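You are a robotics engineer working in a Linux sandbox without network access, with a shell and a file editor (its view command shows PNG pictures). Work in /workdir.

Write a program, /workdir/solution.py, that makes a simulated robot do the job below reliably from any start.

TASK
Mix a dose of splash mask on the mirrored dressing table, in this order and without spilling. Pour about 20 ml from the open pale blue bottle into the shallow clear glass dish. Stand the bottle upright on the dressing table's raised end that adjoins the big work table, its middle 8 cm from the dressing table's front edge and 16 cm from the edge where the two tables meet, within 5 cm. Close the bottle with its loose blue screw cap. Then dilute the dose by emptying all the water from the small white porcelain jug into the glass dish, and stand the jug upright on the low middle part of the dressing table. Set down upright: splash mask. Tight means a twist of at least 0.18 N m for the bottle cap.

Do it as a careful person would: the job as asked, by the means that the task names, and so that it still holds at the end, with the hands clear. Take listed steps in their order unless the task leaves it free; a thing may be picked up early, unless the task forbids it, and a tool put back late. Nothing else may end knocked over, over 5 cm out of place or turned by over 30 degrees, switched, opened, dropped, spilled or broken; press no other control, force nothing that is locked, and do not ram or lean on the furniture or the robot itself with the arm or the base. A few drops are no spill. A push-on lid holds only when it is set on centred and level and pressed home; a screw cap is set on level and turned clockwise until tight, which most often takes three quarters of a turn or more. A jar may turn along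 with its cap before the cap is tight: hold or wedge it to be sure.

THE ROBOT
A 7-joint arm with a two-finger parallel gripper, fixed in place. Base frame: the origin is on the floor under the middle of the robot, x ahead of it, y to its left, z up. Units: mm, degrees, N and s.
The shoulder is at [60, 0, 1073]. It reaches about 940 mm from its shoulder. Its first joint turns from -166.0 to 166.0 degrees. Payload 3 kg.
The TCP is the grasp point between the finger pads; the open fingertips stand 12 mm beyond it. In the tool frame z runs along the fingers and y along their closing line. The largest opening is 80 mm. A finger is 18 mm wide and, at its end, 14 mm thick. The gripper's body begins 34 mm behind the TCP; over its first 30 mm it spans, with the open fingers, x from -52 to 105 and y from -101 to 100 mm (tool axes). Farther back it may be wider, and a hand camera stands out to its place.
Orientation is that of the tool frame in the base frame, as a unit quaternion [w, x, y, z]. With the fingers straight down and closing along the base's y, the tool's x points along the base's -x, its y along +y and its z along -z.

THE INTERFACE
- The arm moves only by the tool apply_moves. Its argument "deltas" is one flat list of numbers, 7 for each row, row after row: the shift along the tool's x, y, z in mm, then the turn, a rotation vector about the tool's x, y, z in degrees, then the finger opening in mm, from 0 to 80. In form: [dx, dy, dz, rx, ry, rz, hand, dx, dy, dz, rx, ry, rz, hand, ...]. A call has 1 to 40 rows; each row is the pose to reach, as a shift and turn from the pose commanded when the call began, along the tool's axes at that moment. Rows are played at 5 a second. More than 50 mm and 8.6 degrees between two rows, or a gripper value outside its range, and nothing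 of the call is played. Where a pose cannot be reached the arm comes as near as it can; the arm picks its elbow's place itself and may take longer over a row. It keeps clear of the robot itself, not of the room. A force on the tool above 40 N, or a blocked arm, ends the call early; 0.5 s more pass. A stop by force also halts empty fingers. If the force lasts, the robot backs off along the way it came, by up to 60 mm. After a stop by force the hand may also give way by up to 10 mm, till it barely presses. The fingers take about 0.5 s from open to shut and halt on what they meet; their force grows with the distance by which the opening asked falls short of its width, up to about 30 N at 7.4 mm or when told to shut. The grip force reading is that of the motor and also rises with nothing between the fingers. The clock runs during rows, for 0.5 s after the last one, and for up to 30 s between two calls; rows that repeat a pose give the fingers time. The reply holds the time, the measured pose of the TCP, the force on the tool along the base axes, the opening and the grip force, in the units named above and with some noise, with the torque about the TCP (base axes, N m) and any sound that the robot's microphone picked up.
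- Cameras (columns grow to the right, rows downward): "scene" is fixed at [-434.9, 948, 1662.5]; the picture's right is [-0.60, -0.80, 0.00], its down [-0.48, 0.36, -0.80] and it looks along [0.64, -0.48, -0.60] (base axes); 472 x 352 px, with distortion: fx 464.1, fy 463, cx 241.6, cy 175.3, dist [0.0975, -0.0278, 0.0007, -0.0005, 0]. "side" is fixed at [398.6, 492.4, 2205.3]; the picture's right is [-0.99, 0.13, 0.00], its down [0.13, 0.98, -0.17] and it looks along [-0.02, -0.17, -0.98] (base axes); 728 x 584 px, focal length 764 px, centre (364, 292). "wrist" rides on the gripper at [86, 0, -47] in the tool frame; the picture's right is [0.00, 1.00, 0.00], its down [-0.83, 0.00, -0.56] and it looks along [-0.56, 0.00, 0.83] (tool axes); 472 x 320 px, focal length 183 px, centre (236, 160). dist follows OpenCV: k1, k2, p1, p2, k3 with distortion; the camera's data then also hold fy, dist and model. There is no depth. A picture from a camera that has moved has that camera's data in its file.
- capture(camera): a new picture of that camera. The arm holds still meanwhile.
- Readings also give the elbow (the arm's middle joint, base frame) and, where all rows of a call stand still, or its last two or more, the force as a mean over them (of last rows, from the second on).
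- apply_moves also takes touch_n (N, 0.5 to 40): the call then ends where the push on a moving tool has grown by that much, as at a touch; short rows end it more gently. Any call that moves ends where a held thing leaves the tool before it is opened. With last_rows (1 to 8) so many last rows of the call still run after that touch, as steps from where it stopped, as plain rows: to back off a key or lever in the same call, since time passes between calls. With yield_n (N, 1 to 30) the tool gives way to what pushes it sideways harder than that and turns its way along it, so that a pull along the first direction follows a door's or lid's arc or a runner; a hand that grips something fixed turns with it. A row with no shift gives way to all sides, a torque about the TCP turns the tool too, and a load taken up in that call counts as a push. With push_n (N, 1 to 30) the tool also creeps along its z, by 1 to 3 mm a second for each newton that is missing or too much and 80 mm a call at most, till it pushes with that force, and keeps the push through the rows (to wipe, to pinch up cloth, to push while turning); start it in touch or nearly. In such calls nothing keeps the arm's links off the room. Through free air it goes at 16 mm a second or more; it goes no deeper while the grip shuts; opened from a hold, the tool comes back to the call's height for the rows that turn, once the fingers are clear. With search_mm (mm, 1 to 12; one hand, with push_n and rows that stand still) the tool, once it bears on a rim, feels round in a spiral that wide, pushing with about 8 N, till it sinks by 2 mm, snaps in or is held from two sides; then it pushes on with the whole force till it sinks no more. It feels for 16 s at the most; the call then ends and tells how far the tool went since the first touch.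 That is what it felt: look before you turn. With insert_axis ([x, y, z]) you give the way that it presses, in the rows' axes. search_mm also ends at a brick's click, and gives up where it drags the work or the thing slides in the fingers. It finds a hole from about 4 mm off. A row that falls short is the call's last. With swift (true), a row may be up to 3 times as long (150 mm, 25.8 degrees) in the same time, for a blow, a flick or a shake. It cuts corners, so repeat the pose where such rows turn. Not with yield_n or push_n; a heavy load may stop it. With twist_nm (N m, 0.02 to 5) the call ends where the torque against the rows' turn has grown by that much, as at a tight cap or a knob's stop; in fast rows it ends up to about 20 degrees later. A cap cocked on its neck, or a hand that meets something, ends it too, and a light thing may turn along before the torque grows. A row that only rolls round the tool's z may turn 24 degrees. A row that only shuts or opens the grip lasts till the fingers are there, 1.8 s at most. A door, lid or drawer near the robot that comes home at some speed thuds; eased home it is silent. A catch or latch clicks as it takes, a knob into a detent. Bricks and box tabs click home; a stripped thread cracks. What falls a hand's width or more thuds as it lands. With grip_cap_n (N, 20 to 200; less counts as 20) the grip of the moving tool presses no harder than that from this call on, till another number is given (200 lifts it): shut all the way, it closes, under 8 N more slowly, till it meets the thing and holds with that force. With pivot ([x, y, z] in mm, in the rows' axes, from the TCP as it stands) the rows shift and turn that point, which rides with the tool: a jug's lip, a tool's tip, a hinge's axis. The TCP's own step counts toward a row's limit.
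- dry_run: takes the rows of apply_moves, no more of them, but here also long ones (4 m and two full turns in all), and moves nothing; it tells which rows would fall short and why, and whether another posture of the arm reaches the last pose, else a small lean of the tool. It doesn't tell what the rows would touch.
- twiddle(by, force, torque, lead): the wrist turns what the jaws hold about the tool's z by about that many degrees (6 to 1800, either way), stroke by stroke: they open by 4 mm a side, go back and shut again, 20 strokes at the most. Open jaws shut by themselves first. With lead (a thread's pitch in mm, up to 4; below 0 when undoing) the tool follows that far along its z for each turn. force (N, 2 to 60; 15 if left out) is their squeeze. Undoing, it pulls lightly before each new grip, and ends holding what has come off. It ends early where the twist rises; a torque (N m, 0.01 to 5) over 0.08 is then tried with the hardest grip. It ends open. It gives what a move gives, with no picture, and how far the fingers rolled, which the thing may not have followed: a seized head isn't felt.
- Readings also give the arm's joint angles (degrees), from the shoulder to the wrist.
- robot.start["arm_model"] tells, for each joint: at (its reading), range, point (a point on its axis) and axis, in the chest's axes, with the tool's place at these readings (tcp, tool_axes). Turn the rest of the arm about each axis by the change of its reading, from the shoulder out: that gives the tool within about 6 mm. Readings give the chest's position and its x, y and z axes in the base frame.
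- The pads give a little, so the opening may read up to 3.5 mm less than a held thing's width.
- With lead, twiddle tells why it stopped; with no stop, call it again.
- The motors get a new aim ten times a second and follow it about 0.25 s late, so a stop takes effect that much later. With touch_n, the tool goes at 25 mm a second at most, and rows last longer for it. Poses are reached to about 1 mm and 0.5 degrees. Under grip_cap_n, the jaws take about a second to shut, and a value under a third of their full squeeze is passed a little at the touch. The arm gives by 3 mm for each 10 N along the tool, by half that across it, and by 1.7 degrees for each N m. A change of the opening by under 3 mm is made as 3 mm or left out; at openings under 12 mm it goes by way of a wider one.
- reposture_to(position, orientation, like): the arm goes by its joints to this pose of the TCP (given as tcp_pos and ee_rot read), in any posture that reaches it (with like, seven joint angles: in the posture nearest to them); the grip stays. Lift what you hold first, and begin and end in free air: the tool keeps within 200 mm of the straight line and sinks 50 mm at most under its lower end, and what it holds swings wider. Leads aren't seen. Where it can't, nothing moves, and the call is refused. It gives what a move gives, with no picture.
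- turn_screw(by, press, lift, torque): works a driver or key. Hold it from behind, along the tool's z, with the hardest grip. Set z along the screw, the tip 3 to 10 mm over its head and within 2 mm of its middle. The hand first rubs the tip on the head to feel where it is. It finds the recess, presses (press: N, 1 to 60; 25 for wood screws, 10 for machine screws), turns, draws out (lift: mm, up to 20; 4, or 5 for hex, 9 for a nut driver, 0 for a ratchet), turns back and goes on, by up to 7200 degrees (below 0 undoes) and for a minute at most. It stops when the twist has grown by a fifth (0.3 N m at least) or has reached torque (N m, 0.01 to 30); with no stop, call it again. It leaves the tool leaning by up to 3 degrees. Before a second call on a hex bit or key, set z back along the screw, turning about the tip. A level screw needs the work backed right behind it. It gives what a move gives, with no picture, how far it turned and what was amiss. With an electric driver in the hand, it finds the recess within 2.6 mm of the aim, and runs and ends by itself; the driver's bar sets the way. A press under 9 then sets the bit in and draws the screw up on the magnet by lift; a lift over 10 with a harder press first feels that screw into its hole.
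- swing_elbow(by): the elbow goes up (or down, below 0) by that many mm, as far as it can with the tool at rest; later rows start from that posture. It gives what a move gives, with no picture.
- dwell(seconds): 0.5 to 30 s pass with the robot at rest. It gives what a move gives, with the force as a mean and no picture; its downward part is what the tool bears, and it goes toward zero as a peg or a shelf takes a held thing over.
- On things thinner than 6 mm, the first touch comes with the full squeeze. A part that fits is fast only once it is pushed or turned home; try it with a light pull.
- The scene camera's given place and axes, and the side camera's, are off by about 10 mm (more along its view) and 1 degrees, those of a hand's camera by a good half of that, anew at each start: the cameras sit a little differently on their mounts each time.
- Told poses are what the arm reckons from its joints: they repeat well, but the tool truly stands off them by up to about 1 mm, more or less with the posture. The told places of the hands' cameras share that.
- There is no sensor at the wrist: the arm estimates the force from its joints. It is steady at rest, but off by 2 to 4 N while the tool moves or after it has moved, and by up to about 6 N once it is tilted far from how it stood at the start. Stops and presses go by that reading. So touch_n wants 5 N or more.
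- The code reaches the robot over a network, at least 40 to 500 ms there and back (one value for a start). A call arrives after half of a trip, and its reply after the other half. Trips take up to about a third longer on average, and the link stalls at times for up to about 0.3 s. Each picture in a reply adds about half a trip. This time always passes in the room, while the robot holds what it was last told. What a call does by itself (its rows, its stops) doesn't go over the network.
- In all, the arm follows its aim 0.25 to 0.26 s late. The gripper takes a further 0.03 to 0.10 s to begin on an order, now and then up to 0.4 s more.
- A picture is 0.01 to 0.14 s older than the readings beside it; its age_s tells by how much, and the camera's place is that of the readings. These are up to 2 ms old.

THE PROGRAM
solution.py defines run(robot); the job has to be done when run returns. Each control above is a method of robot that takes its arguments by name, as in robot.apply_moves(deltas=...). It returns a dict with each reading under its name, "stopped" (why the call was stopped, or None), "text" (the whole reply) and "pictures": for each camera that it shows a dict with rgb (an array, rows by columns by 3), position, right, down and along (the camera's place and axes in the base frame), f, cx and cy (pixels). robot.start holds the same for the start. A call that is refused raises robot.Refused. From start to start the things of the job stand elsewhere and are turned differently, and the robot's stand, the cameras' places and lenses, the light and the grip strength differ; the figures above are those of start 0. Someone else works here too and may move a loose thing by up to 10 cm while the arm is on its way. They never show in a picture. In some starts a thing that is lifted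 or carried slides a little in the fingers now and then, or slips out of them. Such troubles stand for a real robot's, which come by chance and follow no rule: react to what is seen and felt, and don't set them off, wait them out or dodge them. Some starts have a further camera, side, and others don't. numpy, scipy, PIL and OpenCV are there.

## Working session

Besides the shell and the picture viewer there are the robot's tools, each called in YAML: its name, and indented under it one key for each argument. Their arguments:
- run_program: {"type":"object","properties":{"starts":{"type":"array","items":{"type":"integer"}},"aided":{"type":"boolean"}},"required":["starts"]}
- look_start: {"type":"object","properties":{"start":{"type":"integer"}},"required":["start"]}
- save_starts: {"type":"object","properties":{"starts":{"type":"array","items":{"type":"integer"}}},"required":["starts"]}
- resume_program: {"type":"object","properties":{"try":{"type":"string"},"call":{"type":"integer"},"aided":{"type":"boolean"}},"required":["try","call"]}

Start 0 reads:
clock: 0.0
tcp_pos: [452.9, 173.5, 1101.7]
ee_rot: [0.0, 0.0, 1.0, 0.0]
force: [0.0, 0.0, 0.0]
ft_torque: [0.0, 0.0, 0.0]
opening: 79.9
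grasp_force: 0.1
joint angles: [23.7, -21.9, 0.1, 137.0, 0.1, 64.9, 23.8]
elbow: [22.0, -16.1, 1397.0]
chest position: [0.2, 0.1, 1073.0]
chest axes: [[1.0, 0.0002, 0.0], [-0.0002, 1.0, 0.0], [0.0, 0.0, 1.0]]
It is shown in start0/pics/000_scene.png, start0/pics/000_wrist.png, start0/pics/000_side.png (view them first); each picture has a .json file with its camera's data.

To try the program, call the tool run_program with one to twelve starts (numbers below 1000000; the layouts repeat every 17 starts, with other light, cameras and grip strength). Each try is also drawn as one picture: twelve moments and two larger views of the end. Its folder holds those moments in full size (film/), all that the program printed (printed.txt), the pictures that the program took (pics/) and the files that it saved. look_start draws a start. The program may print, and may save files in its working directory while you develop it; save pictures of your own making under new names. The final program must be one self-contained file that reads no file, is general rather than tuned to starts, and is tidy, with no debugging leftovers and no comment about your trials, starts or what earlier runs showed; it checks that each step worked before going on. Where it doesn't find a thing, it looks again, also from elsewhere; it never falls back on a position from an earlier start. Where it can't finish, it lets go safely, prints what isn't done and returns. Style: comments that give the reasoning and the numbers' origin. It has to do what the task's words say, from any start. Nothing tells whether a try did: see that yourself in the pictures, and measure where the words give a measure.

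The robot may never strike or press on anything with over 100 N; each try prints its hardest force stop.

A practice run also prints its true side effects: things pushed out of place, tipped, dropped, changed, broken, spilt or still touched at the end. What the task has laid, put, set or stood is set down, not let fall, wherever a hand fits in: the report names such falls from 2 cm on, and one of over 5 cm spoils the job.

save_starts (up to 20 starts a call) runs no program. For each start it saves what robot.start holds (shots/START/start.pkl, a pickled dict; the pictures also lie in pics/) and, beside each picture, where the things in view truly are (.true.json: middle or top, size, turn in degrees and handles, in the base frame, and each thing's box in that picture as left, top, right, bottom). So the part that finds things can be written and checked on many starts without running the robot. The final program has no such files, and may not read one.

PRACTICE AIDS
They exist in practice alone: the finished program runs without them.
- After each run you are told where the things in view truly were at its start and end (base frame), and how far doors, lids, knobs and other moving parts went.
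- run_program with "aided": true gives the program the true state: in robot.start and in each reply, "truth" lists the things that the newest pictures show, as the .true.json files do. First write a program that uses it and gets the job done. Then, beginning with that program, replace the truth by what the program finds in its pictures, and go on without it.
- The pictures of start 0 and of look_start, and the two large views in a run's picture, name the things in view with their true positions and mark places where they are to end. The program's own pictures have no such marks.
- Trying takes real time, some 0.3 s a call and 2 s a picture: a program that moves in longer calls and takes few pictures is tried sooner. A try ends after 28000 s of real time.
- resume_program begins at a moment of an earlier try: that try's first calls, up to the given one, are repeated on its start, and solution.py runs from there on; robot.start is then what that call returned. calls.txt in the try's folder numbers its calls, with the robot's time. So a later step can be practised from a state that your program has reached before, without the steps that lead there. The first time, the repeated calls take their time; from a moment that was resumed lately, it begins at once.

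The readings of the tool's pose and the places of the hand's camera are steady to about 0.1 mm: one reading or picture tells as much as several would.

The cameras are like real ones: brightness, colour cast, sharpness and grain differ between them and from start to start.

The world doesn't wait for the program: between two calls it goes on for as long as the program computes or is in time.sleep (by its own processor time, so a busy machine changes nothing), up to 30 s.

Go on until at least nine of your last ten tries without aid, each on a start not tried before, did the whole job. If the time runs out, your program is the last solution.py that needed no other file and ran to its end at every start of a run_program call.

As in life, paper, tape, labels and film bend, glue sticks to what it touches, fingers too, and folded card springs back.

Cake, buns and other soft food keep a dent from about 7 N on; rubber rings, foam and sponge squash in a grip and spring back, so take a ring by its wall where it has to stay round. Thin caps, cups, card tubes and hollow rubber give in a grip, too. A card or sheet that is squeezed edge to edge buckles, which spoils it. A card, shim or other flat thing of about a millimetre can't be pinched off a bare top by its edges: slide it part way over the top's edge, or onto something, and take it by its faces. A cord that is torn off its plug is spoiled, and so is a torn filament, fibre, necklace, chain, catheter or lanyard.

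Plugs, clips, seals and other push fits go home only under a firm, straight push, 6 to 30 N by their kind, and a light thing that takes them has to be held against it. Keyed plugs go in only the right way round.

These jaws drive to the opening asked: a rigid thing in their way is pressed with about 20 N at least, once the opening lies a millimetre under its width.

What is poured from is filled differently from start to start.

```bash
cd /workdir; ls -laR . | head -50; cat start0/pics/*.json; nproc; free -g; python3 -V; python3 -c "import cv2, scipy, numpy; print(cv2.__version__, scipy.__version__, numpy.__version__)"; pip list 2>/dev/null
```

```text
.:
total 16
drwxr-xr-x  4 agent agent 4096 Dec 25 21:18 .
drwxr-xr-x 22 root  root  4096 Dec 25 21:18 ..
drwxr-xr-x  2 agent agent 4096 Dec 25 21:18 pics
drwxr-xr-x  3 agent agent 4096 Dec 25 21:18 start0

./pics:
total 8
drwxr-xr-x 2 agent agent 4096 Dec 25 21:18 .
drwxr-xr-x 4 agent agent 4096 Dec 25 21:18 ..

./start0:
total 12
drwxr-xr-x 3 agent agent 4096 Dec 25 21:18 .
drwxr-xr-x 4 agent agent 4096 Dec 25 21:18 ..
drwxr-xr-x 2 agent agent 4096 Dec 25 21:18 pics

./start0/pics:
total 1272
drwxr-xr-x 2 agent agent   4096 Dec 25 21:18 .
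drwxr-xr-x 3 agent agent   4096 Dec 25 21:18 ..
-rw-r--r-- 1 agent agent    275 Jan  1  1970 000_scene.json
-rw-r--r-- 1 agent agent 295322 Jan  1  1970 000_scene.png
-rw-r--r-- 1 agent agent    195 Jan  1  1970 000_side.json
-rw-r--r-- 1 agent agent 699411 Jan  1  1970 000_side.png
-rw-r--r-- 1 agent agent    195 Jan  1  1970 000_wrist.json
-rw-r--r-- 1 agent agent 280946 Jan  1  1970 000_wrist.png
{"position": [-434.9, 948.0, 1662.5], "right": [-0.6038, -0.7972, 0.0], "down": [-0.4793, 0.363, -0.7991], "along": [0.637, -0.4825, -0.6012], "f": 464.1, "cx": 241.6, "cy": 175.3, "fy": 463.0, "dist": [0.0975, -0.0278, 0.0007, -0.0005, 0], "model": "radial", "age_s": 0.031}{"position": [398.6, 492.4, 2205.3], "right": [-0.9916, 0.129, 0.0], "down": [0.1271, 0.9766, -0.1737], "along": [-0.0224, -0.1723, -0.9848], "f": 763.9, "cx": 364.0, "cy": 292.0, "age_s": 0.045}{"position": [366.5, 172.2, 1149.6], "right": [0.0007, 1.0, -0.0004], "down": [0.8274, -0.0005, 0.5616], "along": [0.5616, -0.0007, -0.8274], "f": 183.2, "cx": 236.0, "cy": 160.0, "age_s": 0.052}2
               total        used        free      shared  buff/cache   available
Mem:               3           0           3           0           0           3
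Swap:              0           0           0
Python 3.13.15
4.12.0 1.16.1 2.3.5
```

View /workdir/start0/pics/000_scene.png

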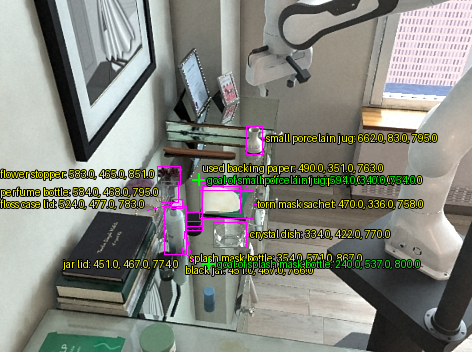

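View /workdir/start0/pics/000_wrist.png

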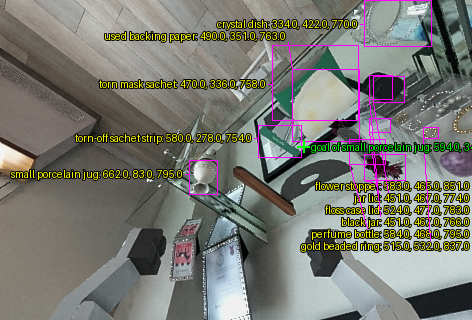

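View /workdir/start0/pics/000_side.png

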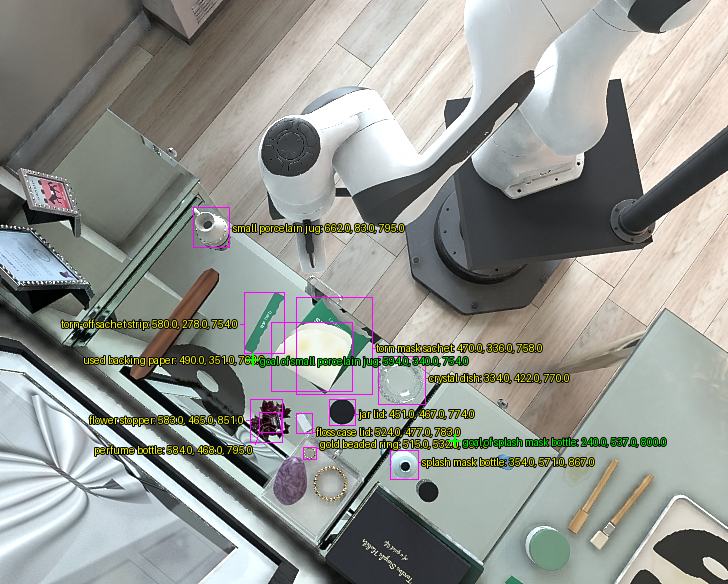

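save_starts:
  starts: [0,1,2,3,4,5,6,7,8,9,10,11,12,13,14,15,16]

```text
shots/0: start.pkl, pics/000_scene.true.json, pics/000_wrist.true.json, pics/000_side.true.json
shots/1: start.pkl, pics/000_scene.true.json, pics/000_wrist.true.json, pics/000_side.true.json
shots/2: start.pkl, pics/000_scene.true.json, pics/000_wrist.true.json, pics/000_side.true.json
shots/3: start.pkl, pics/000_scene.true.json, pics/000_wrist.true.json, pics/000_side.true.json
shots/4: start.pkl, pics/000_scene.true.json, pics/000_wrist.true.json, pics/000_side.true.json
shots/5: start.pkl, pics/000_scene.true.json, pics/000_wrist.true.json, pics/000_side.true.json
shots/6: start.pkl, pics/000_scene.true.json, pics/000_wrist.true.json, pics/000_side.true.json
shots/7: start.pkl, pics/000_scene.true.json, pics/000_wrist.true.json, pics/000_side.true.json
shots/8: start.pkl, pics/000_scene.true.json, pics/000_wrist.true.json, pics/000_side.true.json
shots/9: start.pkl, pics/000_scene.true.json, pics/000_wrist.true.json, pics/000_side.true.json
shots/10: start.pkl, pics/000_scene.true.json, pics/000_wrist.true.json, pics/000_side.true.json
shots/11: start.pkl, pics/000_scene.true.json, pics/000_wrist.true.json, pics/000_side.true.json
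shots/12: start.pkl, pics/000_scene.true.json, pics/000_wrist.true.json, pics/000_side.true.json
shots/13: start.pkl, pics/000_scene.true.json, pics/000_wrist.true.json, pics/000_side.true.json
shots/14: start.pkl, pics/000_scene.true.json, pics/000_wrist.true.json, pics/000_side.true.json
shots/15: start.pkl, pics/000_scene.true.json, pics/000_wrist.true.json, pics/000_side.true.json
shots/16: start.pkl, pics/000_scene.true.json, pics/000_wrist.true.json, pics/000_side.true.json
```

```bash
cd /workdir; cat shots/0/pics/000_scene.true.json; echo; cat shots/0/pics/000_side.true.json; echo; python3 -c "
import pickle
d=pickle.load(open('shots/0/start.pkl','rb'))
for k,v in d.items():
    if k=='pictures':
        for c,p in v.items(): print(c,{a:(b.shape if a=='rgb' else b) for a,b in p.items()})
    else: print(k,v)
"
```

```text
{"time_s": 0.0, "things": [{"name": "splash mask bottle", "centre": [354.0, 571.0, 867.0], "size": [44.0, 44.0, 134.0], "yaw": 102.0, "tilt": 0, "foot_top_z": [800.0, 934.0], "box": [164, 206, 186, 254]}, {"name": "crystal dish", "centre": [334.0, 422.0, 770.0], "size": [88.0, 86.0, 31.0], "yaw": 141.0, "tilt": 0, "foot_top_z": [754.0, 785.0], "box": [213, 222, 246, 247]}, {"name": "dressing table book end", "top": [212.0, 566.0, 800.0], "size": [140.0, 220.0], "yaw": -135.0}, {"name": "small porcelain jug", "centre": [662.0, 83.0, 795.0], "size": [71.0, 60.0, 82.0], "yaw": 124.0, "tilt": 0, "foot_top_z": [754.0, 836.0], "box": [246, 126, 262, 154]}, {"name": "dressing table top", "top": [594.0, 340.0, 754.0], "size": [320.0, 560.0], "yaw": -135.0}, {"name": "torn mask sachet", "centre": [470.0, 336.0, 758.0], "corners": [[565.0, 340.0, 757.0], [480.0, 431.0, 757.0], [377.0, 334.0, 760.0], [461.0, 242.0, 759.0]], "top_z": 764.0, "own_corners":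 [[565.0, 340.0, 757.0], [480.0, 431.0, 757.0], [377.0, 334.0, 760.0], [461.0, 242.0, 759.0]], "lies_open": 1.0, "box": [199, 190, 253, 218]}, {"name": "torn-off sachet strip", "centre": [580.0, 278.0, 754.0], "corners": [[553.0, 221.0, 754.0], [624.0, 323.0, 754.0], [608.0, 334.0, 754.0], [536.0, 233.0, 754.0]], "top_z": 754.0, "own_corners": [[599.0, 326.0, 754.0], [538.0, 239.0, 754.0], [553.0, 221.0, 754.0], [624.0, 323.0, 754.0]], "lies_open": 1.0, "box": [202, 177, 242, 182]}, {"name": "used backing paper", "centre": [490.0, 351.0, 763.0], "corners": [[500.0, 292.0, 761.0], [574.0, 351.0, 761.0], [473.0, 426.0, 762.0], [416.0, 335.0, 764.0]], "top_z": 767.0, "own_corners": [[416.0, 335.0, 764.0], [425.0, 347.0, 764.0], [518.0, 306.0, 765.0], [509.0, 294.0, 761.0]], "lies_open": 0.58, "box": [202, 186, 240, 213]}, {"name": "flower stopper", "centre": [583.0, 465.0, 851.0], "size": [74.0, 61.0, 57.0], "yaw": -83.0, "tilt": 0, "foot_top_z": [822.0, 879.0], "box": [157, 166, 180, 185]}, {"name": "jar lid", "centre": [451.0, 467.0, 774.0], "size": [47.0, 47.0, 14.0], "yaw": -45.0, "tilt": 0, "foot_top_z": [767.0, 781.0], "box": [185, 212, 202, 226]}, {"name": "floss case lid", "centre": [524.0, 477.0, 783.0], "handles": [[517.0, 474.0, 783.0]], "moves": "turns", "axis": [-0.39, 0.92, 0.0], "pivot": [531.0, 480.0, 775.0], "now": -0.0, "shut_open": [0.0, 115.0], "box": [171, 199, 182, 208]}, {"name": "black jar", "centre": [451.0, 467.0, 766.0], "size": [47.0, 47.0, 24.0], "yaw": -45.0, "tilt": 0, "foot_top_z": [754.0, 778.0], "box": [185, 221, 202, 230]}, {"name": "perfume bottle", "centre": [584.0, 468.0, 795.0], "size": [40.0, 26.0, 82.0], "yaw": -83.0, "tilt": 0, "foot_top_z": [754.0, 836.0], "box": [161, 181, 178, 202]}, {"name": "gold beaded ring", "centre": [515.0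, 532.0, 837.0], "size": [22.0, 23.0, 4.0], "yaw": -135.0, "tilt": 0, "foot_top_z": [835.0, 839.0]}]}
{"time_s": 0.0, "things": [{"name": "splash mask bottle", "centre": [354.0, 571.0, 867.0], "size": [44.0, 44.0, 134.0], "yaw": 102.0, "tilt": 0, "foot_top_z": [800.0, 934.0], "box": [390, 450, 418, 479]}, {"name": "crystal dish", "centre": [334.0, 422.0, 770.0], "size": [88.0, 86.0, 31.0], "yaw": 141.0, "tilt": 0, "foot_top_z": [754.0, 785.0], "box": [378, 356, 425, 404]}, {"name": "dressing table book end", "top": [212.0, 566.0, 800.0], "size": [140.0, 220.0], "yaw": -135.0}, {"name": "small porcelain jug", "centre": [662.0, 83.0, 795.0], "size": [71.0, 60.0, 82.0], "yaw": 124.0, "tilt": 0, "foot_top_z": [754.0, 836.0], "box": [193, 207, 229, 247]}, {"name": "dressing table top", "top": [594.0, 340.0, 754.0], "size": [320.0, 560.0], "yaw": -135.0}, {"name": "torn mask sachet", "centre": [470.0, 336.0, 758.0], "corners": [[565.0, 340.0, 757.0], [480.0, 431.0, 757.0], [377.0, 334.0, 760.0], [461.0, 242.0, 759.0]], "top_z": 764.0, "own_corners": [[565.0, 340.0, 757.0], [480.0, 431.0, 757.0], [377.0, 334.0, 760.0], [461.0, 242.0, 759.0]], "lies_open": 1.0, "box": [296, 297, 372, 394]}, {"name": "torn-off sachet strip", "centre": [580.0, 278.0, 754.0], "corners": [[553.0, 221.0, 754.0], [624.0, 323.0, 754.0], [608.0, 334.0, 754.0], [536.0, 233.0, 754.0]], "top_z": 754.0, "own_corners": [[599.0, 326.0, 754.0], [538.0, 239.0, 754.0], [553.0, 221.0, 754.0], [624.0, 323.0, 754.0]], "lies_open": 1.0, "box": [244, 292, 284, 353]}, {"name": "used backing paper", "centre": [490.0, 351.0, 763.0], "corners": [[500.0, 292.0, 761.0], [574.0, 351.0, 761.0], [473.0, 426.0, 762.0], [416.0, 335.0, 764.0]], "top_z": 767.0, "own_corners": [[416.0, 335.0, 764.0], [425.0, 347.0, 764.0], [518.0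, 306.0, 765.0], [509.0, 294.0, 761.0]], "lies_open": 0.58, "box": [271, 322, 352, 391]}, {"name": "flower stopper", "centre": [583.0, 465.0, 851.0], "size": [74.0, 61.0, 57.0], "yaw": -83.0, "tilt": 0, "foot_top_z": [822.0, 879.0], "box": [250, 399, 282, 442]}, {"name": "jar lid", "centre": [451.0, 467.0, 774.0], "size": [47.0, 47.0, 14.0], "yaw": -45.0, "tilt": 0, "foot_top_z": [767.0, 781.0], "box": [329, 399, 355, 425]}, {"name": "floss case lid", "centre": [524.0, 477.0, 783.0], "handles": [[517.0, 474.0, 783.0]], "moves": "turns", "axis": [-0.39, 0.92, 0.0], "pivot": [531.0, 480.0, 775.0], "now": -0.0, "shut_open": [0.0, 115.0], "box": [296, 413, 312, 433]}, {"name": "black jar", "centre": [451.0, 467.0, 766.0], "size": [47.0, 47.0, 24.0], "yaw": -45.0, "tilt": 0, "foot_top_z": [754.0, 778.0]}, {"name": "perfume bottle", "centre": [584.0, 468.0, 795.0], "size": [40.0, 26.0, 82.0], "yaw": -83.0, "tilt": 0, "foot_top_z": [754.0, 836.0], "box": [259, 412, 281, 432]}, {"name": "gold beaded ring", "centre": [515.0, 532.0, 837.0], "size": [22.0, 23.0, 4.0], "yaw": -135.0, "tilt": 0, "foot_top_z": [835.0, 839.0], "box": [303, 447, 316, 459]}]}
stopped None
text clock: 0.0
tcp_pos: [452.9, 173.5, 1101.7]
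ee_rot: [0.0, 0.0, 1.0, 0.0]
force: [0.0, 0.0, 0.0]
ft_torque: [0.0, 0.0, 0.0]
opening: 79.9
grasp_force: 0.1
joint angles: [23.7, -21.9, 0.1, 137.0, 0.1, 64.9, 23.8]
elbow: [22.0, -16.1, 1397.0]
chest position: [0.2, 0.1, 1073.0]
chest axes: [[1.0, 0.0002, 0.0], [-0.0002, 1.0, 0.0], [0.0, 0.0, 1.0]]
clock 0.0
tcp_pos [452.9, 173.5, 1101.7]
ee_rot [0.0, 0.0, 1.0, 0.0]
force [0.0, 0.0, 0.0]
ft_torque [0.0, 0.0, 0.0]
opening 79.9
grasp_force 0.1
joint angles [23.7, -21.9, 0.1, 137.0, 0.1, 64.9, 23.8]
elbow [22.0, -16.1, 1397.0]
chest position [0.2, 0.1, 1073.0]
chest axes [[1.0, 0.0002, 0.0], [-0.0002, 1.0, 0.0], [0.0, 0.0, 1.0]]
scene {'position': array([-434.9,  948. , 1662.5]), 'right': array([-0.6038, -0.7972,  0.    ]), 'down': array([-0.4793,  0.363 , -0.7991]), 'along': array([ 0.637 , -0.4825, -0.6012]), 'f': 464.1, 'cx': 241.6, 'cy': 175.3, 'fy': 463.0, 'dist': array([ 0.0975, -0.0278,  0.0007, -0.0005,  0.    ]), 'model': 'radial', 'age_s': 0.031, 'rgb': (352, 472, 3)}
wrist {'position': array([ 366.5,  172.2, 1149.6]), 'right': array([ 7.e-04,  1.e+00, -4.e-04]), 'down': array([ 8.274e-01, -5.000e-04,  5.616e-01]), 'along': array([ 5.616e-01, -7.000e-04, -8.274e-01]), 'f': 183.2, 'cx': 236.0, 'cy': 160.0, 'age_s': 0.052, 'rgb': (320, 472, 3)}
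side {'position': array([ 398.6,  492.4, 2205.3]), 'right': array([-0.9916,  0.129 ,  0.    ]), 'down': array([ 0.1271,  0.9766, -0.1737]), 'along': array([-0.0224, -0.1723, -0.9848]), 'f': 763.9, 'cx': 364.0, 'cy': 292.0, 'age_s': 0.045, 'rgb': (584, 728, 3)}
arm_model {'at': [23.65, -21.9, 0.13, 137.02, 0.06, 64.9, 23.77], 'range': [[-164.0, 164.0], [-99.0, 99.0], [-164.0, 164.0], [6.0, 174.0], [-164.0, 164.0], [-33.0, 179.0], [-209.0, 119.0]], 'point': [[60.0, 0.0, 0.0], [60.0, 0.0, 0.0], [-48.0, -47.3, 293.2], [22.1, -16.4, 324.0], [372.3, 137.8, 235.7], [372.3, 137.8, 235.7], [452.9, 173.2, 128.7]], 'axis': [[0.0, 0.0, 1.0], [-0.4012, 0.916, 0.0], [-0.3417, -0.1497, 0.9278], [-0.4031, 0.9152, -0.0008], [0.8288, 0.3647, -0.4244], [-0.4027, 0.9153, 0.0], [-0.0002, -0.0001, -1.0]], 'slides': [False, False, False, False, False, False, False], 'tcp': [452.8, 173.2, 28.7], 'tool_axes': [[-1.0, 0.0003, 0.0002], [0.0003, 1.0, -0.0001], [-0.0002, -0.0001, -1.0]]}
```

```bash
cd /workdir; cat > tab.py <<'E'
import json,glob,pickle,sys,os
import numpy as np
for s in sorted(int(x) for x in os.listdir('shots')):
    T={}
    for f in glob.glob(f'shots/{s}/pics/*.true.json'):
        for t in json.load(open(f))['things']: T[t['name']]=t
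    d=pickle.load(open(f'shots/{s}/start.pkl','rb'))
    print('START',s,list(d['pictures']),d['tcp_pos'],d['chest position'],[ (p['rgb'].shape,round(p['f'])) for p in d['pictures'].values()], d['pictures']['scene']['position'])
    top=T['dressing table top']; o=np.array(top['top']); a=np.radians(top['yaw'])
    R=np.array([[np.cos(a),np.sin(a)],[-np.sin(a),np.cos(a)]])
    for n,t in T.items():
        c=np.array(t.get('centre',t.get('top',t.get('pivot'))))
        if n in ('jar lid','floss case lid','gold beaded ring','flower stopper') and s>0: continue
        print('    %-28s'%n,c,'loc',np.round(R@(c-o)[:2]),t.get('size'),t.get('yaw'),t.get('foot_top_z'))
E
python3 tab.py
```

```text
START 0 ['scene', 'wrist', 'side'] [452.9, 173.5, 1101.7] [0.2, 0.1, 1073.0] [((352, 472, 3), 464), ((320, 472, 3), 183), ((584, 728, 3), 764)] [-434.9  948.  1662.5]
    splash mask bottle           [354. 571. 867.] loc [   6. -333.] [44.0, 44.0, 134.0] 102.0 [800.0, 934.0]
    crystal dish                 [334. 422. 770.] loc [ 126. -242.] [88.0, 86.0, 31.0] 141.0 [754.0, 785.0]
    dressing table book end      [212. 566. 800.] loc [ 110. -430.] [140.0, 220.0] -135.0 None
    small porcelain jug          [662.  83. 795.] loc [134. 230.] [71.0, 60.0, 82.0] 124.0 [754.0, 836.0]
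    dressing table top           [594. 340. 754.] loc [0. 0.] [320.0, 560.0] -135.0 None
    torn mask sachet             [470. 336. 758.] loc [ 91. -85.] None None None
    torn-off sachet strip        [580. 278. 754.] loc [54. 34.] None None None
    used backing paper           [490. 351. 763.] loc [ 66. -81.] None None None
    flower stopper               [583. 465. 851.] loc [-81. -96.] [74.0, 61.0, 57.0] -83.0 [822.0, 879.0]
    jar lid                      [451. 467. 774.] loc [  11. -191.] [47.0, 47.0, 14.0] -45.0 [767.0, 781.0]
    floss case lid               [524. 477. 783.] loc [ -47. -146.] None None None
    black jar                    [451. 467. 766.] loc [  11. -191.] [47.0, 47.0, 24.0] -45.0 [754.0, 778.0]
    perfume bottle               [584. 468. 795.] loc [-83. -98.] [40.0, 26.0, 82.0] -83.0 [754.0, 836.0]
    gold beaded ring             [515. 532. 837.] loc [ -80. -192.] [22.0, 23.0, 4.0] -135.0 [835.0, 839.0]
START 1 ['scene', 'wrist', 'side'] [-50.9, 440.8, 1087.5] [-0.0, -0.0, 1073.0] [((352, 472, 3), 308), ((320, 472, 3), 183), ((584, 728, 3), 702)] [ 955.9  138.8 1643.6]
    splash mask bottle           [379. 663. 867.] loc [  23. -330.] [44.0, 44.0, 134.0] -135.0 [800.0, 934.0]
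    crystal dish                 [367. 544. 770.] loc [ 116. -255.] [88.0, 86.0, 31.0] -62.0 [754.0, 785.0]
    dressing table book end      [247. 672. 800.] loc [ 110. -430.] [140.0, 220.0] -135.0 None
    small porcelain jug          [650. 233. 795.] loc [136. 165.] [71.0, 60.0, 82.0] -114.0 [754.0, 836.0]
    dressing table top           [629. 446. 754.] loc [0. 0.] [320.0, 560.0] -135.0 None
START 2 ['scene', 'wrist', 'side'] [186.5, 434.5, 1149.7] [0.0, 0.1, 1073.2] [((352, 472, 3), 328), ((320, 472, 3), 183), ((584, 728, 3), 504)] [ 837.6   25.  1659.4]
    splash mask bottle           [286. 683. 867.] loc [  25. -361.] [44.0, 44.0, 134.0] -105.0 [800.0, 934.0]
    crystal dish                 [318. 530. 770.] loc [ 111. -230.] [88.0, 86.0, 31.0] -135.0 [754.0, 785.0]
    dressing table book end      [177. 672. 800.] loc [ 110. -430.] [140.0, 220.0] -135.0 None
    small porcelain jug          [623. 188. 795.] loc [137. 228.] [71.0, 60.0, 82.0] 161.0 [754.0, 836.0]
    dressing table top           [559. 446. 754.] loc [0. 0.] [320.0, 560.0] -135.0 None
    bottle cap                   [134. 700. 815.] loc [ 121. -480.] [25.0, 25.0, 30.0] -135.0 [800.0, 830.0]
START 3 ['scene', 'wrist', 'side'] [165.9, 373.3, 1160.8] [-0.0, 0.1, 1073.1] [((352, 472, 3), 326), ((320, 472, 3), 183), ((584, 728, 3), 525)] [ 987.7   63.3 1635.4]
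    splash mask bottle           [385. 591. 867.] loc [  20. -325.] [44.0, 44.0, 134.0] 107.0 [800.0, 934.0]
    crystal dish                 [402. 466. 770.] loc [  96. -225.] [88.0, 86.0, 31.0] 38.0 [754.0, 785.0]
    dressing table book end      [247. 601. 800.] loc [ 110. -430.] [140.0, 220.0] -135.0 None
    small porcelain jug          [728. 123. 795.] loc [108. 248.] [71.0, 60.0, 82.0] 52.0 [754.0, 836.0]
    dressing table top           [629. 375. 754.] loc [0. 0.] [320.0, 560.0] -135.0 None
    bottle cap                   [205. 629. 815.] loc [ 120. -479.] [25.0, 25.0, 30.0] -135.0 [800.0, 830.0]
START 4 ['scene', 'wrist', 'side'] [434.3, 344.2, 1079.2] [-0.0, 0.1, 1073.1] [((352, 472, 3), 298), ((320, 472, 3), 183), ((584, 728, 3), 719)] [ 530.4 -528.5 1672. ]
    splash mask bottle           [735. 230. 867.] loc [  25. -360.] [44.0, 44.0, 134.0] -150.0 [800.0, 934.0]
    crystal dish                 [632.  94. 770.] loc [ 128. -224.] [88.0, 86.0, 31.0] -158.0 [754.0, 785.0]
    dressing table book end      [650. 300. 800.] loc [ 110. -430.] [140.0, 220.0] 180.0 None
    small porcelain jug          [ 629. -320.  795.] loc [131. 190.] [71.0, 60.0, 82.0] -108.0 [754.0, 836.0]
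    dressing table top           [ 760. -130.  754.] loc [0. 0.] [320.0, 560.0] 180.0 None
    bottle cap                   [640. 350. 815.] loc [ 120. -480.] [25.0, 25.0, 30.0] 180.0 [800.0, 830.0]
    bamboo stirrer               [591. 510. 803.] loc [ 169. -640.] [151.0, 20.0, 6.0] 3.0 [800.0, 806.0]
    mask brush                   [580. 565. 804.] loc [ 180. -695.] [164.0, 22.0, 9.0] -4.0 [800.0, 809.0]
    clay mask jar                [715. 490. 821.] loc [  45. -620.] [68.0, 68.0, 43.0] -90.0 [800.0, 843.0]
    small glass jar              [766. 268. 816.] loc [  -6. -398.] [36.0, 36.0, 32.0] -90.0 [800.0, 832.0]
START 5 ['scene', 'wrist', 'side'] [27.8, 449.9, 1159.8] [-0.1, -0.0, 1073.0] [((352, 472, 3), 358), ((320, 472, 3), 183), ((584, 728, 3), 537)] [ 686.2 -230.7 1493. ]
    splash mask bottle           [348. 716. 867.] loc [   8. -340.] [44.0, 44.0, 134.0] 55.0 [800.0, 934.0]
    crystal dish                 [353. 566. 770.] loc [ 110. -231.] [88.0, 86.0, 31.0] -135.0 [754.0, 785.0]
    dressing table book end      [212. 707. 800.] loc [ 110. -430.] [140.0, 220.0] -135.0 None
    small porcelain jug          [685. 223. 795.] loc [118. 247.] [71.0, 60.0, 82.0] 134.0 [754.0, 836.0]
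    dressing table top           [594. 481. 754.] loc [0. 0.] [320.0, 560.0] -135.0 None
START 6 ['scene', 'wrist', 'side'] [526.2, 152.8, 1161.7] [0.0, 0.0, 1073.2] [((352, 472, 3), 288), ((320, 472, 3), 183), ((584, 728, 3), 509)] [ 811.9  -74.1 1593.7]
    splash mask bottle           [247. 720. 867.] loc [  26. -465.] [44.0, 44.0, 134.0] -138.0 [800.0, 934.0]
    crystal dish                 [354. 495. 770.] loc [ 110. -230.] [88.0, 86.0, 31.0] -135.0 [754.0, 785.0]
    dressing table book end      [212. 636. 800.] loc [ 110. -430.] [140.0, 220.0] -135.0 None
    small porcelain jug          [605. 237. 795.] loc [115. 130.] [71.0, 60.0, 82.0] -135.0 [754.0, 836.0]
    dressing table top           [594. 410. 754.] loc [0. 0.] [320.0, 560.0] -135.0 None
START 7 ['scene', 'wrist', 'side'] [129.4, 537.3, 1091.4] [-0.1, 0.0, 1073.1] [((352, 472, 3), 413), ((320, 472, 3), 183), ((584, 728, 3), 677)] [ 678.  -351.6 1854.5]
    splash mask bottle           [217. 749. 867.] loc [  28. -456.] [44.0, 44.0, 134.0] 121.0 [800.0, 934.0]
    crystal dish                 [300. 545. 770.] loc [ 113. -253.] [88.0, 86.0, 31.0] 123.0 [754.0, 785.0]
    dressing table book end      [177. 672. 800.] loc [ 110. -430.] [140.0, 220.0] -135.0 None
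    small porcelain jug          [580. 245. 795.] loc [127. 157.] [71.0, 60.0, 82.0] -41.0 [754.0, 836.0]
    dressing table top           [559. 446. 754.] loc [0. 0.] [320.0, 560.0] -135.0 None
    bottle cap                   [134. 700. 815.] loc [ 121. -480.] [25.0, 25.0, 30.0] -135.0 [800.0, 830.0]
    small glass jar              [281. 731. 816.] loc [  -5. -398.] [36.0, 36.0, 32.0] -45.0 [800.0, 832.0]
    bamboo stirrer               [-14. 778. 803.] loc [ 170. -640.] [151.0, 20.0, 6.0] 48.0 [800.0, 806.0]
    clay mask jar                [ 88. 852. 821.] loc [  46. -620.] [68.0, 68.0, 43.0] -45.0 [800.0, 843.0]
    book cover                   [352. 832. 886.] loc [-127. -419.] None None None
    black hardback book          [351. 832. 878.] loc [-126. -420.] [139.0, 200.0, 13.0] -135.0 [872.0, 885.0]
    gold bead bracelet           [450. 694. 839.] loc [ -98. -252.] [58.0, 61.0, 7.0] -95.0 [835.0, 842.0]
    black jar                    [416. 573. 766.] loc [  11. -191.] [47.0, 47.0, 24.0] -45.0 [754.0, 778.0]
START 8 ['scene', 'wrist', 'side'] [409.3, 42.1, 1120.1] [0.2, 0.1, 1073.0] [((352, 472, 3), 347), ((320, 472, 3), 183), ((584, 728, 3), 495)] [ 300.   662.5 1449.6]
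    splash mask bottle           [685. 230. 867.] loc [  25. -360.] [44.0, 44.0, 134.0] -150.0 [800.0, 934.0]
    crystal dish                 [605.  72. 770.] loc [ 105. -202.] [88.0, 86.0, 31.0] -92.0 [754.0, 785.0]
    dressing table book end      [600. 300. 800.] loc [ 110. -430.] [140.0, 220.0] -180.0 None
    small porcelain jug          [ 685. -393.  795.] loc [ 25. 263.] [71.0, 60.0, 82.0] 39.0 [754.0, 836.0]
    dressing table top           [ 710. -130.  754.] loc [0. 0.] [320.0, 560.0] -180.0 None
    torn mask sachet             [620. -45. 758.] loc [ 90. -85.] None None None
    used backing paper           [644. -49. 763.] loc [ 66. -81.] None None None
START 9 ['scene', 'wrist', 'side'] [3.6, 450.0, 1067.0] [0.0, 0.0, 1073.1] [((352, 472, 3), 278), ((320, 472, 3), 183), ((584, 728, 3), 493)] [ 655.4 -158.3 1582.1]
    splash mask bottle           [235. 727. 867.] loc [  30. -478.] [44.0, 44.0, 134.0] -136.0 [800.0, 934.0]
    crystal dish                 [354. 495. 770.] loc [ 110. -230.] [88.0, 86.0, 31.0] -135.0 [754.0, 785.0]
    dressing table book end      [212. 636. 800.] loc [ 110. -430.] [140.0, 220.0] -135.0 None
    small porcelain jug          [609. 215. 795.] loc [127. 148.] [71.0, 60.0, 82.0] 128.0 [754.0, 836.0]
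    dressing table top           [594. 410. 754.] loc [0. 0.] [320.0, 560.0] -135.0 None
    bottle cap                   [170. 665. 815.] loc [ 120. -480.] [25.0, 25.0, 30.0] -135.0 [800.0, 830.0]
    bamboo stirrer               [ 22. 743. 803.] loc [ 169. -640.] [151.0, 20.0, 6.0] 48.0 [800.0, 806.0]
    mask brush                   [-25. 774. 804.] loc [ 180. -695.] [164.0, 22.0, 9.0] 41.0 [800.0, 809.0]
START 10 ['scene', 'wrist', 'side'] [49.2, 549.9, 1123.9] [0.0, -0.1, 1072.9] [((352, 472, 3), 311), ((320, 472, 3), 183), ((584, 728, 3), 768)] [ 583.3 -223.7 1536. ]
    splash mask bottle           [322. 647. 867.] loc [  25. -360.] [44.0, 44.0, 134.0] -105.0 [800.0, 934.0]
    crystal dish                 [354. 495. 770.] loc [ 110. -230.] [88.0, 86.0, 31.0] -135.0 [754.0, 785.0]
    dressing table book end      [212. 636. 800.] loc [ 110. -430.] [140.0, 220.0] -135.0 None
    small porcelain jug          [611. 214. 795.] loc [127. 151.] [71.0, 60.0, 82.0] 140.0 [754.0, 836.0]
    dressing table top           [594. 410. 754.] loc [0. 0.] [320.0, 560.0] -135.0 None
    bottle cap                   [170. 665. 815.] loc [ 120. -480.] [25.0, 25.0, 30.0] -135.0 [800.0, 830.0]
    bamboo stirrer               [ 22. 743. 803.] loc [ 169. -640.] [151.0, 20.0, 6.0] 48.0 [800.0, 806.0]
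    mask brush                   [-25. 774. 804.] loc [ 180. -695.] [164.0, 22.0, 9.0] 41.0 [800.0, 809.0]
    clay mask jar                [124. 817. 821.] loc [  45. -620.] [68.0, 68.0, 43.0] -45.0 [800.0, 843.0]
    small glass jar              [316. 695. 816.] loc [  -5. -398.] [36.0, 36.0, 32.0] -45.0 [800.0, 832.0]
START 11 ['scene', 'wrist', 'side'] [-70.8, 444.6, 1140.7] [-0.1, 0.1, 1073.0] [((352, 472, 3), 372), ((320, 472, 3), 183), ((584, 728, 3), 802)] [-271.4  803.6 1494.6]
    splash mask bottle           [357. 683. 867.] loc [  25. -360.] [44.0, 44.0, 134.0] -105.0 [800.0, 934.0]
    crystal dish                 [384. 514. 770.] loc [ 125. -221.] [88.0, 86.0, 31.0] 60.0 [754.0, 785.0]
    dressing table book end      [247. 672. 800.] loc [ 110. -430.] [140.0, 220.0] -135.0 None
    small porcelain jug          [689. 374. 795.] loc [ 8. 93.] [71.0, 60.0, 82.0] 58.0 [754.0, 836.0]
    dressing table top           [629. 446. 754.] loc [0. 0.] [320.0, 560.0] -135.0 None
START 12 ['scene', 'wrist', 'side'] [211.8, 373.6, 1108.1] [0.1, 0.1, 1073.0] [((352, 472, 3), 324), ((320, 472, 3), 183), ((584, 728, 3), 510)] [ 522.2 -214.8 1574.1]
    splash mask bottle           [322. 647. 867.] loc [  25. -360.] [44.0, 44.0, 134.0] -105.0 [800.0, 934.0]
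    crystal dish                 [361. 492. 770.] loc [ 107. -223.] [88.0, 86.0, 31.0] -124.0 [754.0, 785.0]
    dressing table book end      [212. 636. 800.] loc [ 110. -430.] [140.0, 220.0] -135.0 None
    small porcelain jug          [642. 184. 795.] loc [126. 194.] [71.0, 60.0, 82.0] 137.0 [754.0, 836.0]
    dressing table top           [594. 410. 754.] loc [0. 0.] [320.0, 560.0] -135.0 None
    bottle cap                   [170. 665. 815.] loc [ 120. -480.] [25.0, 25.0, 30.0] -135.0 [800.0, 830.0]
    torn mask sachet             [470. 407. 758.] loc [ 90. -86.] None None None
    used backing paper           [490. 421. 763.] loc [ 66. -81.] None None None
    small glass jar              [316. 696. 816.] loc [  -6. -399.] [36.0, 36.0, 32.0] -45.0 [800.0, 832.0]
START 13 ['scene', 'wrist', 'side'] [120.1, 447.1, 1066.9] [0.1, 0.1, 1073.1] [((352, 472, 3), 317), ((320, 472, 3), 183), ((584, 728, 3), 681)] [ 701.5 -197.8 1585.7]
    splash mask bottle           [393. 647. 867.] loc [  25. -360.] [44.0, 44.0, 134.0] -105.0 [800.0, 934.0]
    crystal dish                 [414. 485. 770.] loc [ 124. -231.] [88.0, 86.0, 31.0] -81.0 [754.0, 785.0]
    dressing table book end      [283. 636. 800.] loc [ 110. -430.] [140.0, 220.0] -135.0 None
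    small porcelain jug          [739. 158. 795.] loc [126. 231.] [71.0, 60.0, 82.0] 49.0 [754.0, 836.0]
    dressing table top           [665. 410. 754.] loc [0. 0.] [320.0, 560.0] -135.0 None
    bottle cap                   [240. 665. 815.] loc [ 120. -481.] [25.0, 25.0, 30.0] -135.0 [800.0, 830.0]
    bamboo stirrer               [ 92. 743. 803.] loc [ 170. -641.] [151.0, 20.0, 6.0] 48.0 [800.0, 806.0]
    mask brush                   [ 46. 774. 804.] loc [ 180. -695.] [164.0, 22.0, 9.0] 41.0 [800.0, 809.0]
    small glass jar              [387. 695. 816.] loc [  -5. -398.] [36.0, 36.0, 32.0] -45.0 [800.0, 832.0]
START 14 ['scene', 'wrist', 'side'] [248.2, 413.9, 1160.2] [-0.1, 0.2, 1073.0] [((352, 472, 3), 291), ((320, 472, 3), 183), ((584, 728, 3), 802)] [ 505.3 -672.6 1662.4]
    splash mask bottle           [651. 202. 867.] loc [   9. -332.] [44.0, 44.0, 134.0] 12.0 [800.0, 934.0]
    crystal dish                 [537.  96. 770.] loc [ 123. -226.] [88.0, 86.0, 31.0] -79.0 [754.0, 785.0]
    dressing table book end      [550. 300. 800.] loc [ 110. -430.] [140.0, 220.0] 180.0 None
    small porcelain jug          [ 524. -241.  795.] loc [136. 111.] [71.0, 60.0, 82.0] -6.0 [754.0, 836.0]
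    dressing table top           [ 660. -130.  754.] loc [0. 0.] [320.0, 560.0] 180.0 None
    bamboo stirrer               [491. 510. 803.] loc [ 169. -640.] [151.0, 20.0, 6.0] 3.0 [800.0, 806.0]
START 15 ['scene', 'wrist', 'side'] [426.8, 356.3, 1093.1] [-0.0, 0.1, 1073.1] [((352, 472, 3), 343), ((320, 472, 3), 183), ((584, 728, 3), 592)] [ 964.4   88.3 1607. ]
    splash mask bottle           [322. 577. 867.] loc [  24. -361.] [44.0, 44.0, 134.0] -105.0 [800.0, 934.0]
    crystal dish                 [379. 407. 770.] loc [ 104. -200.] [88.0, 86.0, 31.0] 141.0 [754.0, 785.0]
    dressing table book end      [212. 566. 800.] loc [ 110. -431.] [140.0, 220.0] -135.0 None
    small porcelain jug          [605. 167. 795.] loc [114. 129.] [71.0, 60.0, 82.0] -135.0 [754.0, 836.0]
    dressing table top           [594. 339. 754.] loc [0. 0.] [320.0, 560.0] -135.0 None
    purple stone                 [548. 572. 888.] loc [-132. -197.] [84.0, 57.0, 39.0] -111.0 [868.0, 907.0]
    used backing paper           [490. 351. 763.] loc [ 65. -82.] None None None
    torn mask sachet             [470. 336. 758.] loc [ 90. -86.] None None None
    gold bead bracelet           [485. 588. 839.] loc [ -99. -253.] [58.0, 61.0, 7.0] -95.0 [835.0, 842.0]
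    black jar                    [451. 466. 766.] loc [  11. -191.] [47.0, 47.0, 24.0] -45.0 [754.0, 778.0]
    silver beaded ring           [515. 532. 801.] loc [ -81. -192.] [22.0, 23.0, 4.0] -135.0 [799.0, 803.0]
    jewelry box top drawer       [519. 590. 837.] loc [-124. -231.] None None None
START 16 ['scene', 'wrist', 'side'] [10.5, 467.1, 1151.7] [-0.0, 0.0, 1073.0] [((352, 472, 3), 294), ((320, 472, 3), 183), ((584, 728, 3), 682)] [ 774.4 -224.4 1582.2]
    splash mask bottle           [281. 706. 867.] loc [  12. -480.] [44.0, 44.0, 134.0] 153.0 [800.0, 934.0]
    crystal dish                 [358. 468. 770.] loc [ 126. -257.] [88.0, 86.0, 31.0] 107.0 [754.0, 785.0]
    dressing table book end      [247. 601. 800.] loc [ 110. -430.] [140.0, 220.0] -135.0 None
    small porcelain jug          [640. 202. 795.] loc [115. 130.] [71.0, 60.0, 82.0] -135.0 [754.0, 836.0]
    dressing table top           [629. 375. 754.] loc [0. 0.] [320.0, 560.0] -135.0 None
    bottle cap                   [205. 629. 815.] loc [ 120. -479.] [25.0, 25.0, 30.0] -135.0 [800.0, 830.0]
    bamboo stirrer               [ 57. 707. 803.] loc [ 170. -639.] [151.0, 20.0, 6.0] 48.0 [800.0, 806.0]
    mask brush                   [ 10. 739. 804.] loc [ 180. -695.] [164.0, 22.0, 9.0] 41.0 [800.0, 809.0]
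```

```bash
cd /workdir; mkdir -p v; cat > mont.py <<'E'
import pickle,sys,cv2,numpy as np
def mont(ims,cols,path,sc=1):
    h=max(i.shape[0] for i in ims); w=max(i.shape[1] for i in ims)
    rows=(len(ims)+cols-1)//cols
    M=np.zeros((rows*h,cols*w,3),np.uint8)
    for k,i in enumerate(ims):
        r,c=divmod(k,cols); M[r*h:r*h+i.shape[0],c*w:c*w+i.shape[1]]=i if i.ndim==3 else i[...,None]
    if sc!=1: M=cv2.resize(M,None,fx=sc,fy=sc,interpolation=cv2.INTER_CUBIC if sc>1 else cv2.INTER_AREA)
    cv2.imwrite(path,M[...,::-1])
if __name__=='__main__':
    for cam in ('scene','wrist','side'):
        ims=[]
        for s in range(17):
            d=pickle.load(open(f'shots/{s}/start.pkl','rb'))
            im=d['pictures'][cam]['rgb'].copy(); cv2.putText(im,str(s),(5,20),0,0.7,(255,0,0),2); ims.append(im)
        mont(ims[:9],3,f'v/{cam}_a.png',0.7 if cam=='side' else 1);mont(ims[9:],3,f'v/{cam}_b.png',0.7 if cam=='side' else 1)
E
python3 mont.py
```

```text
(no output)
```

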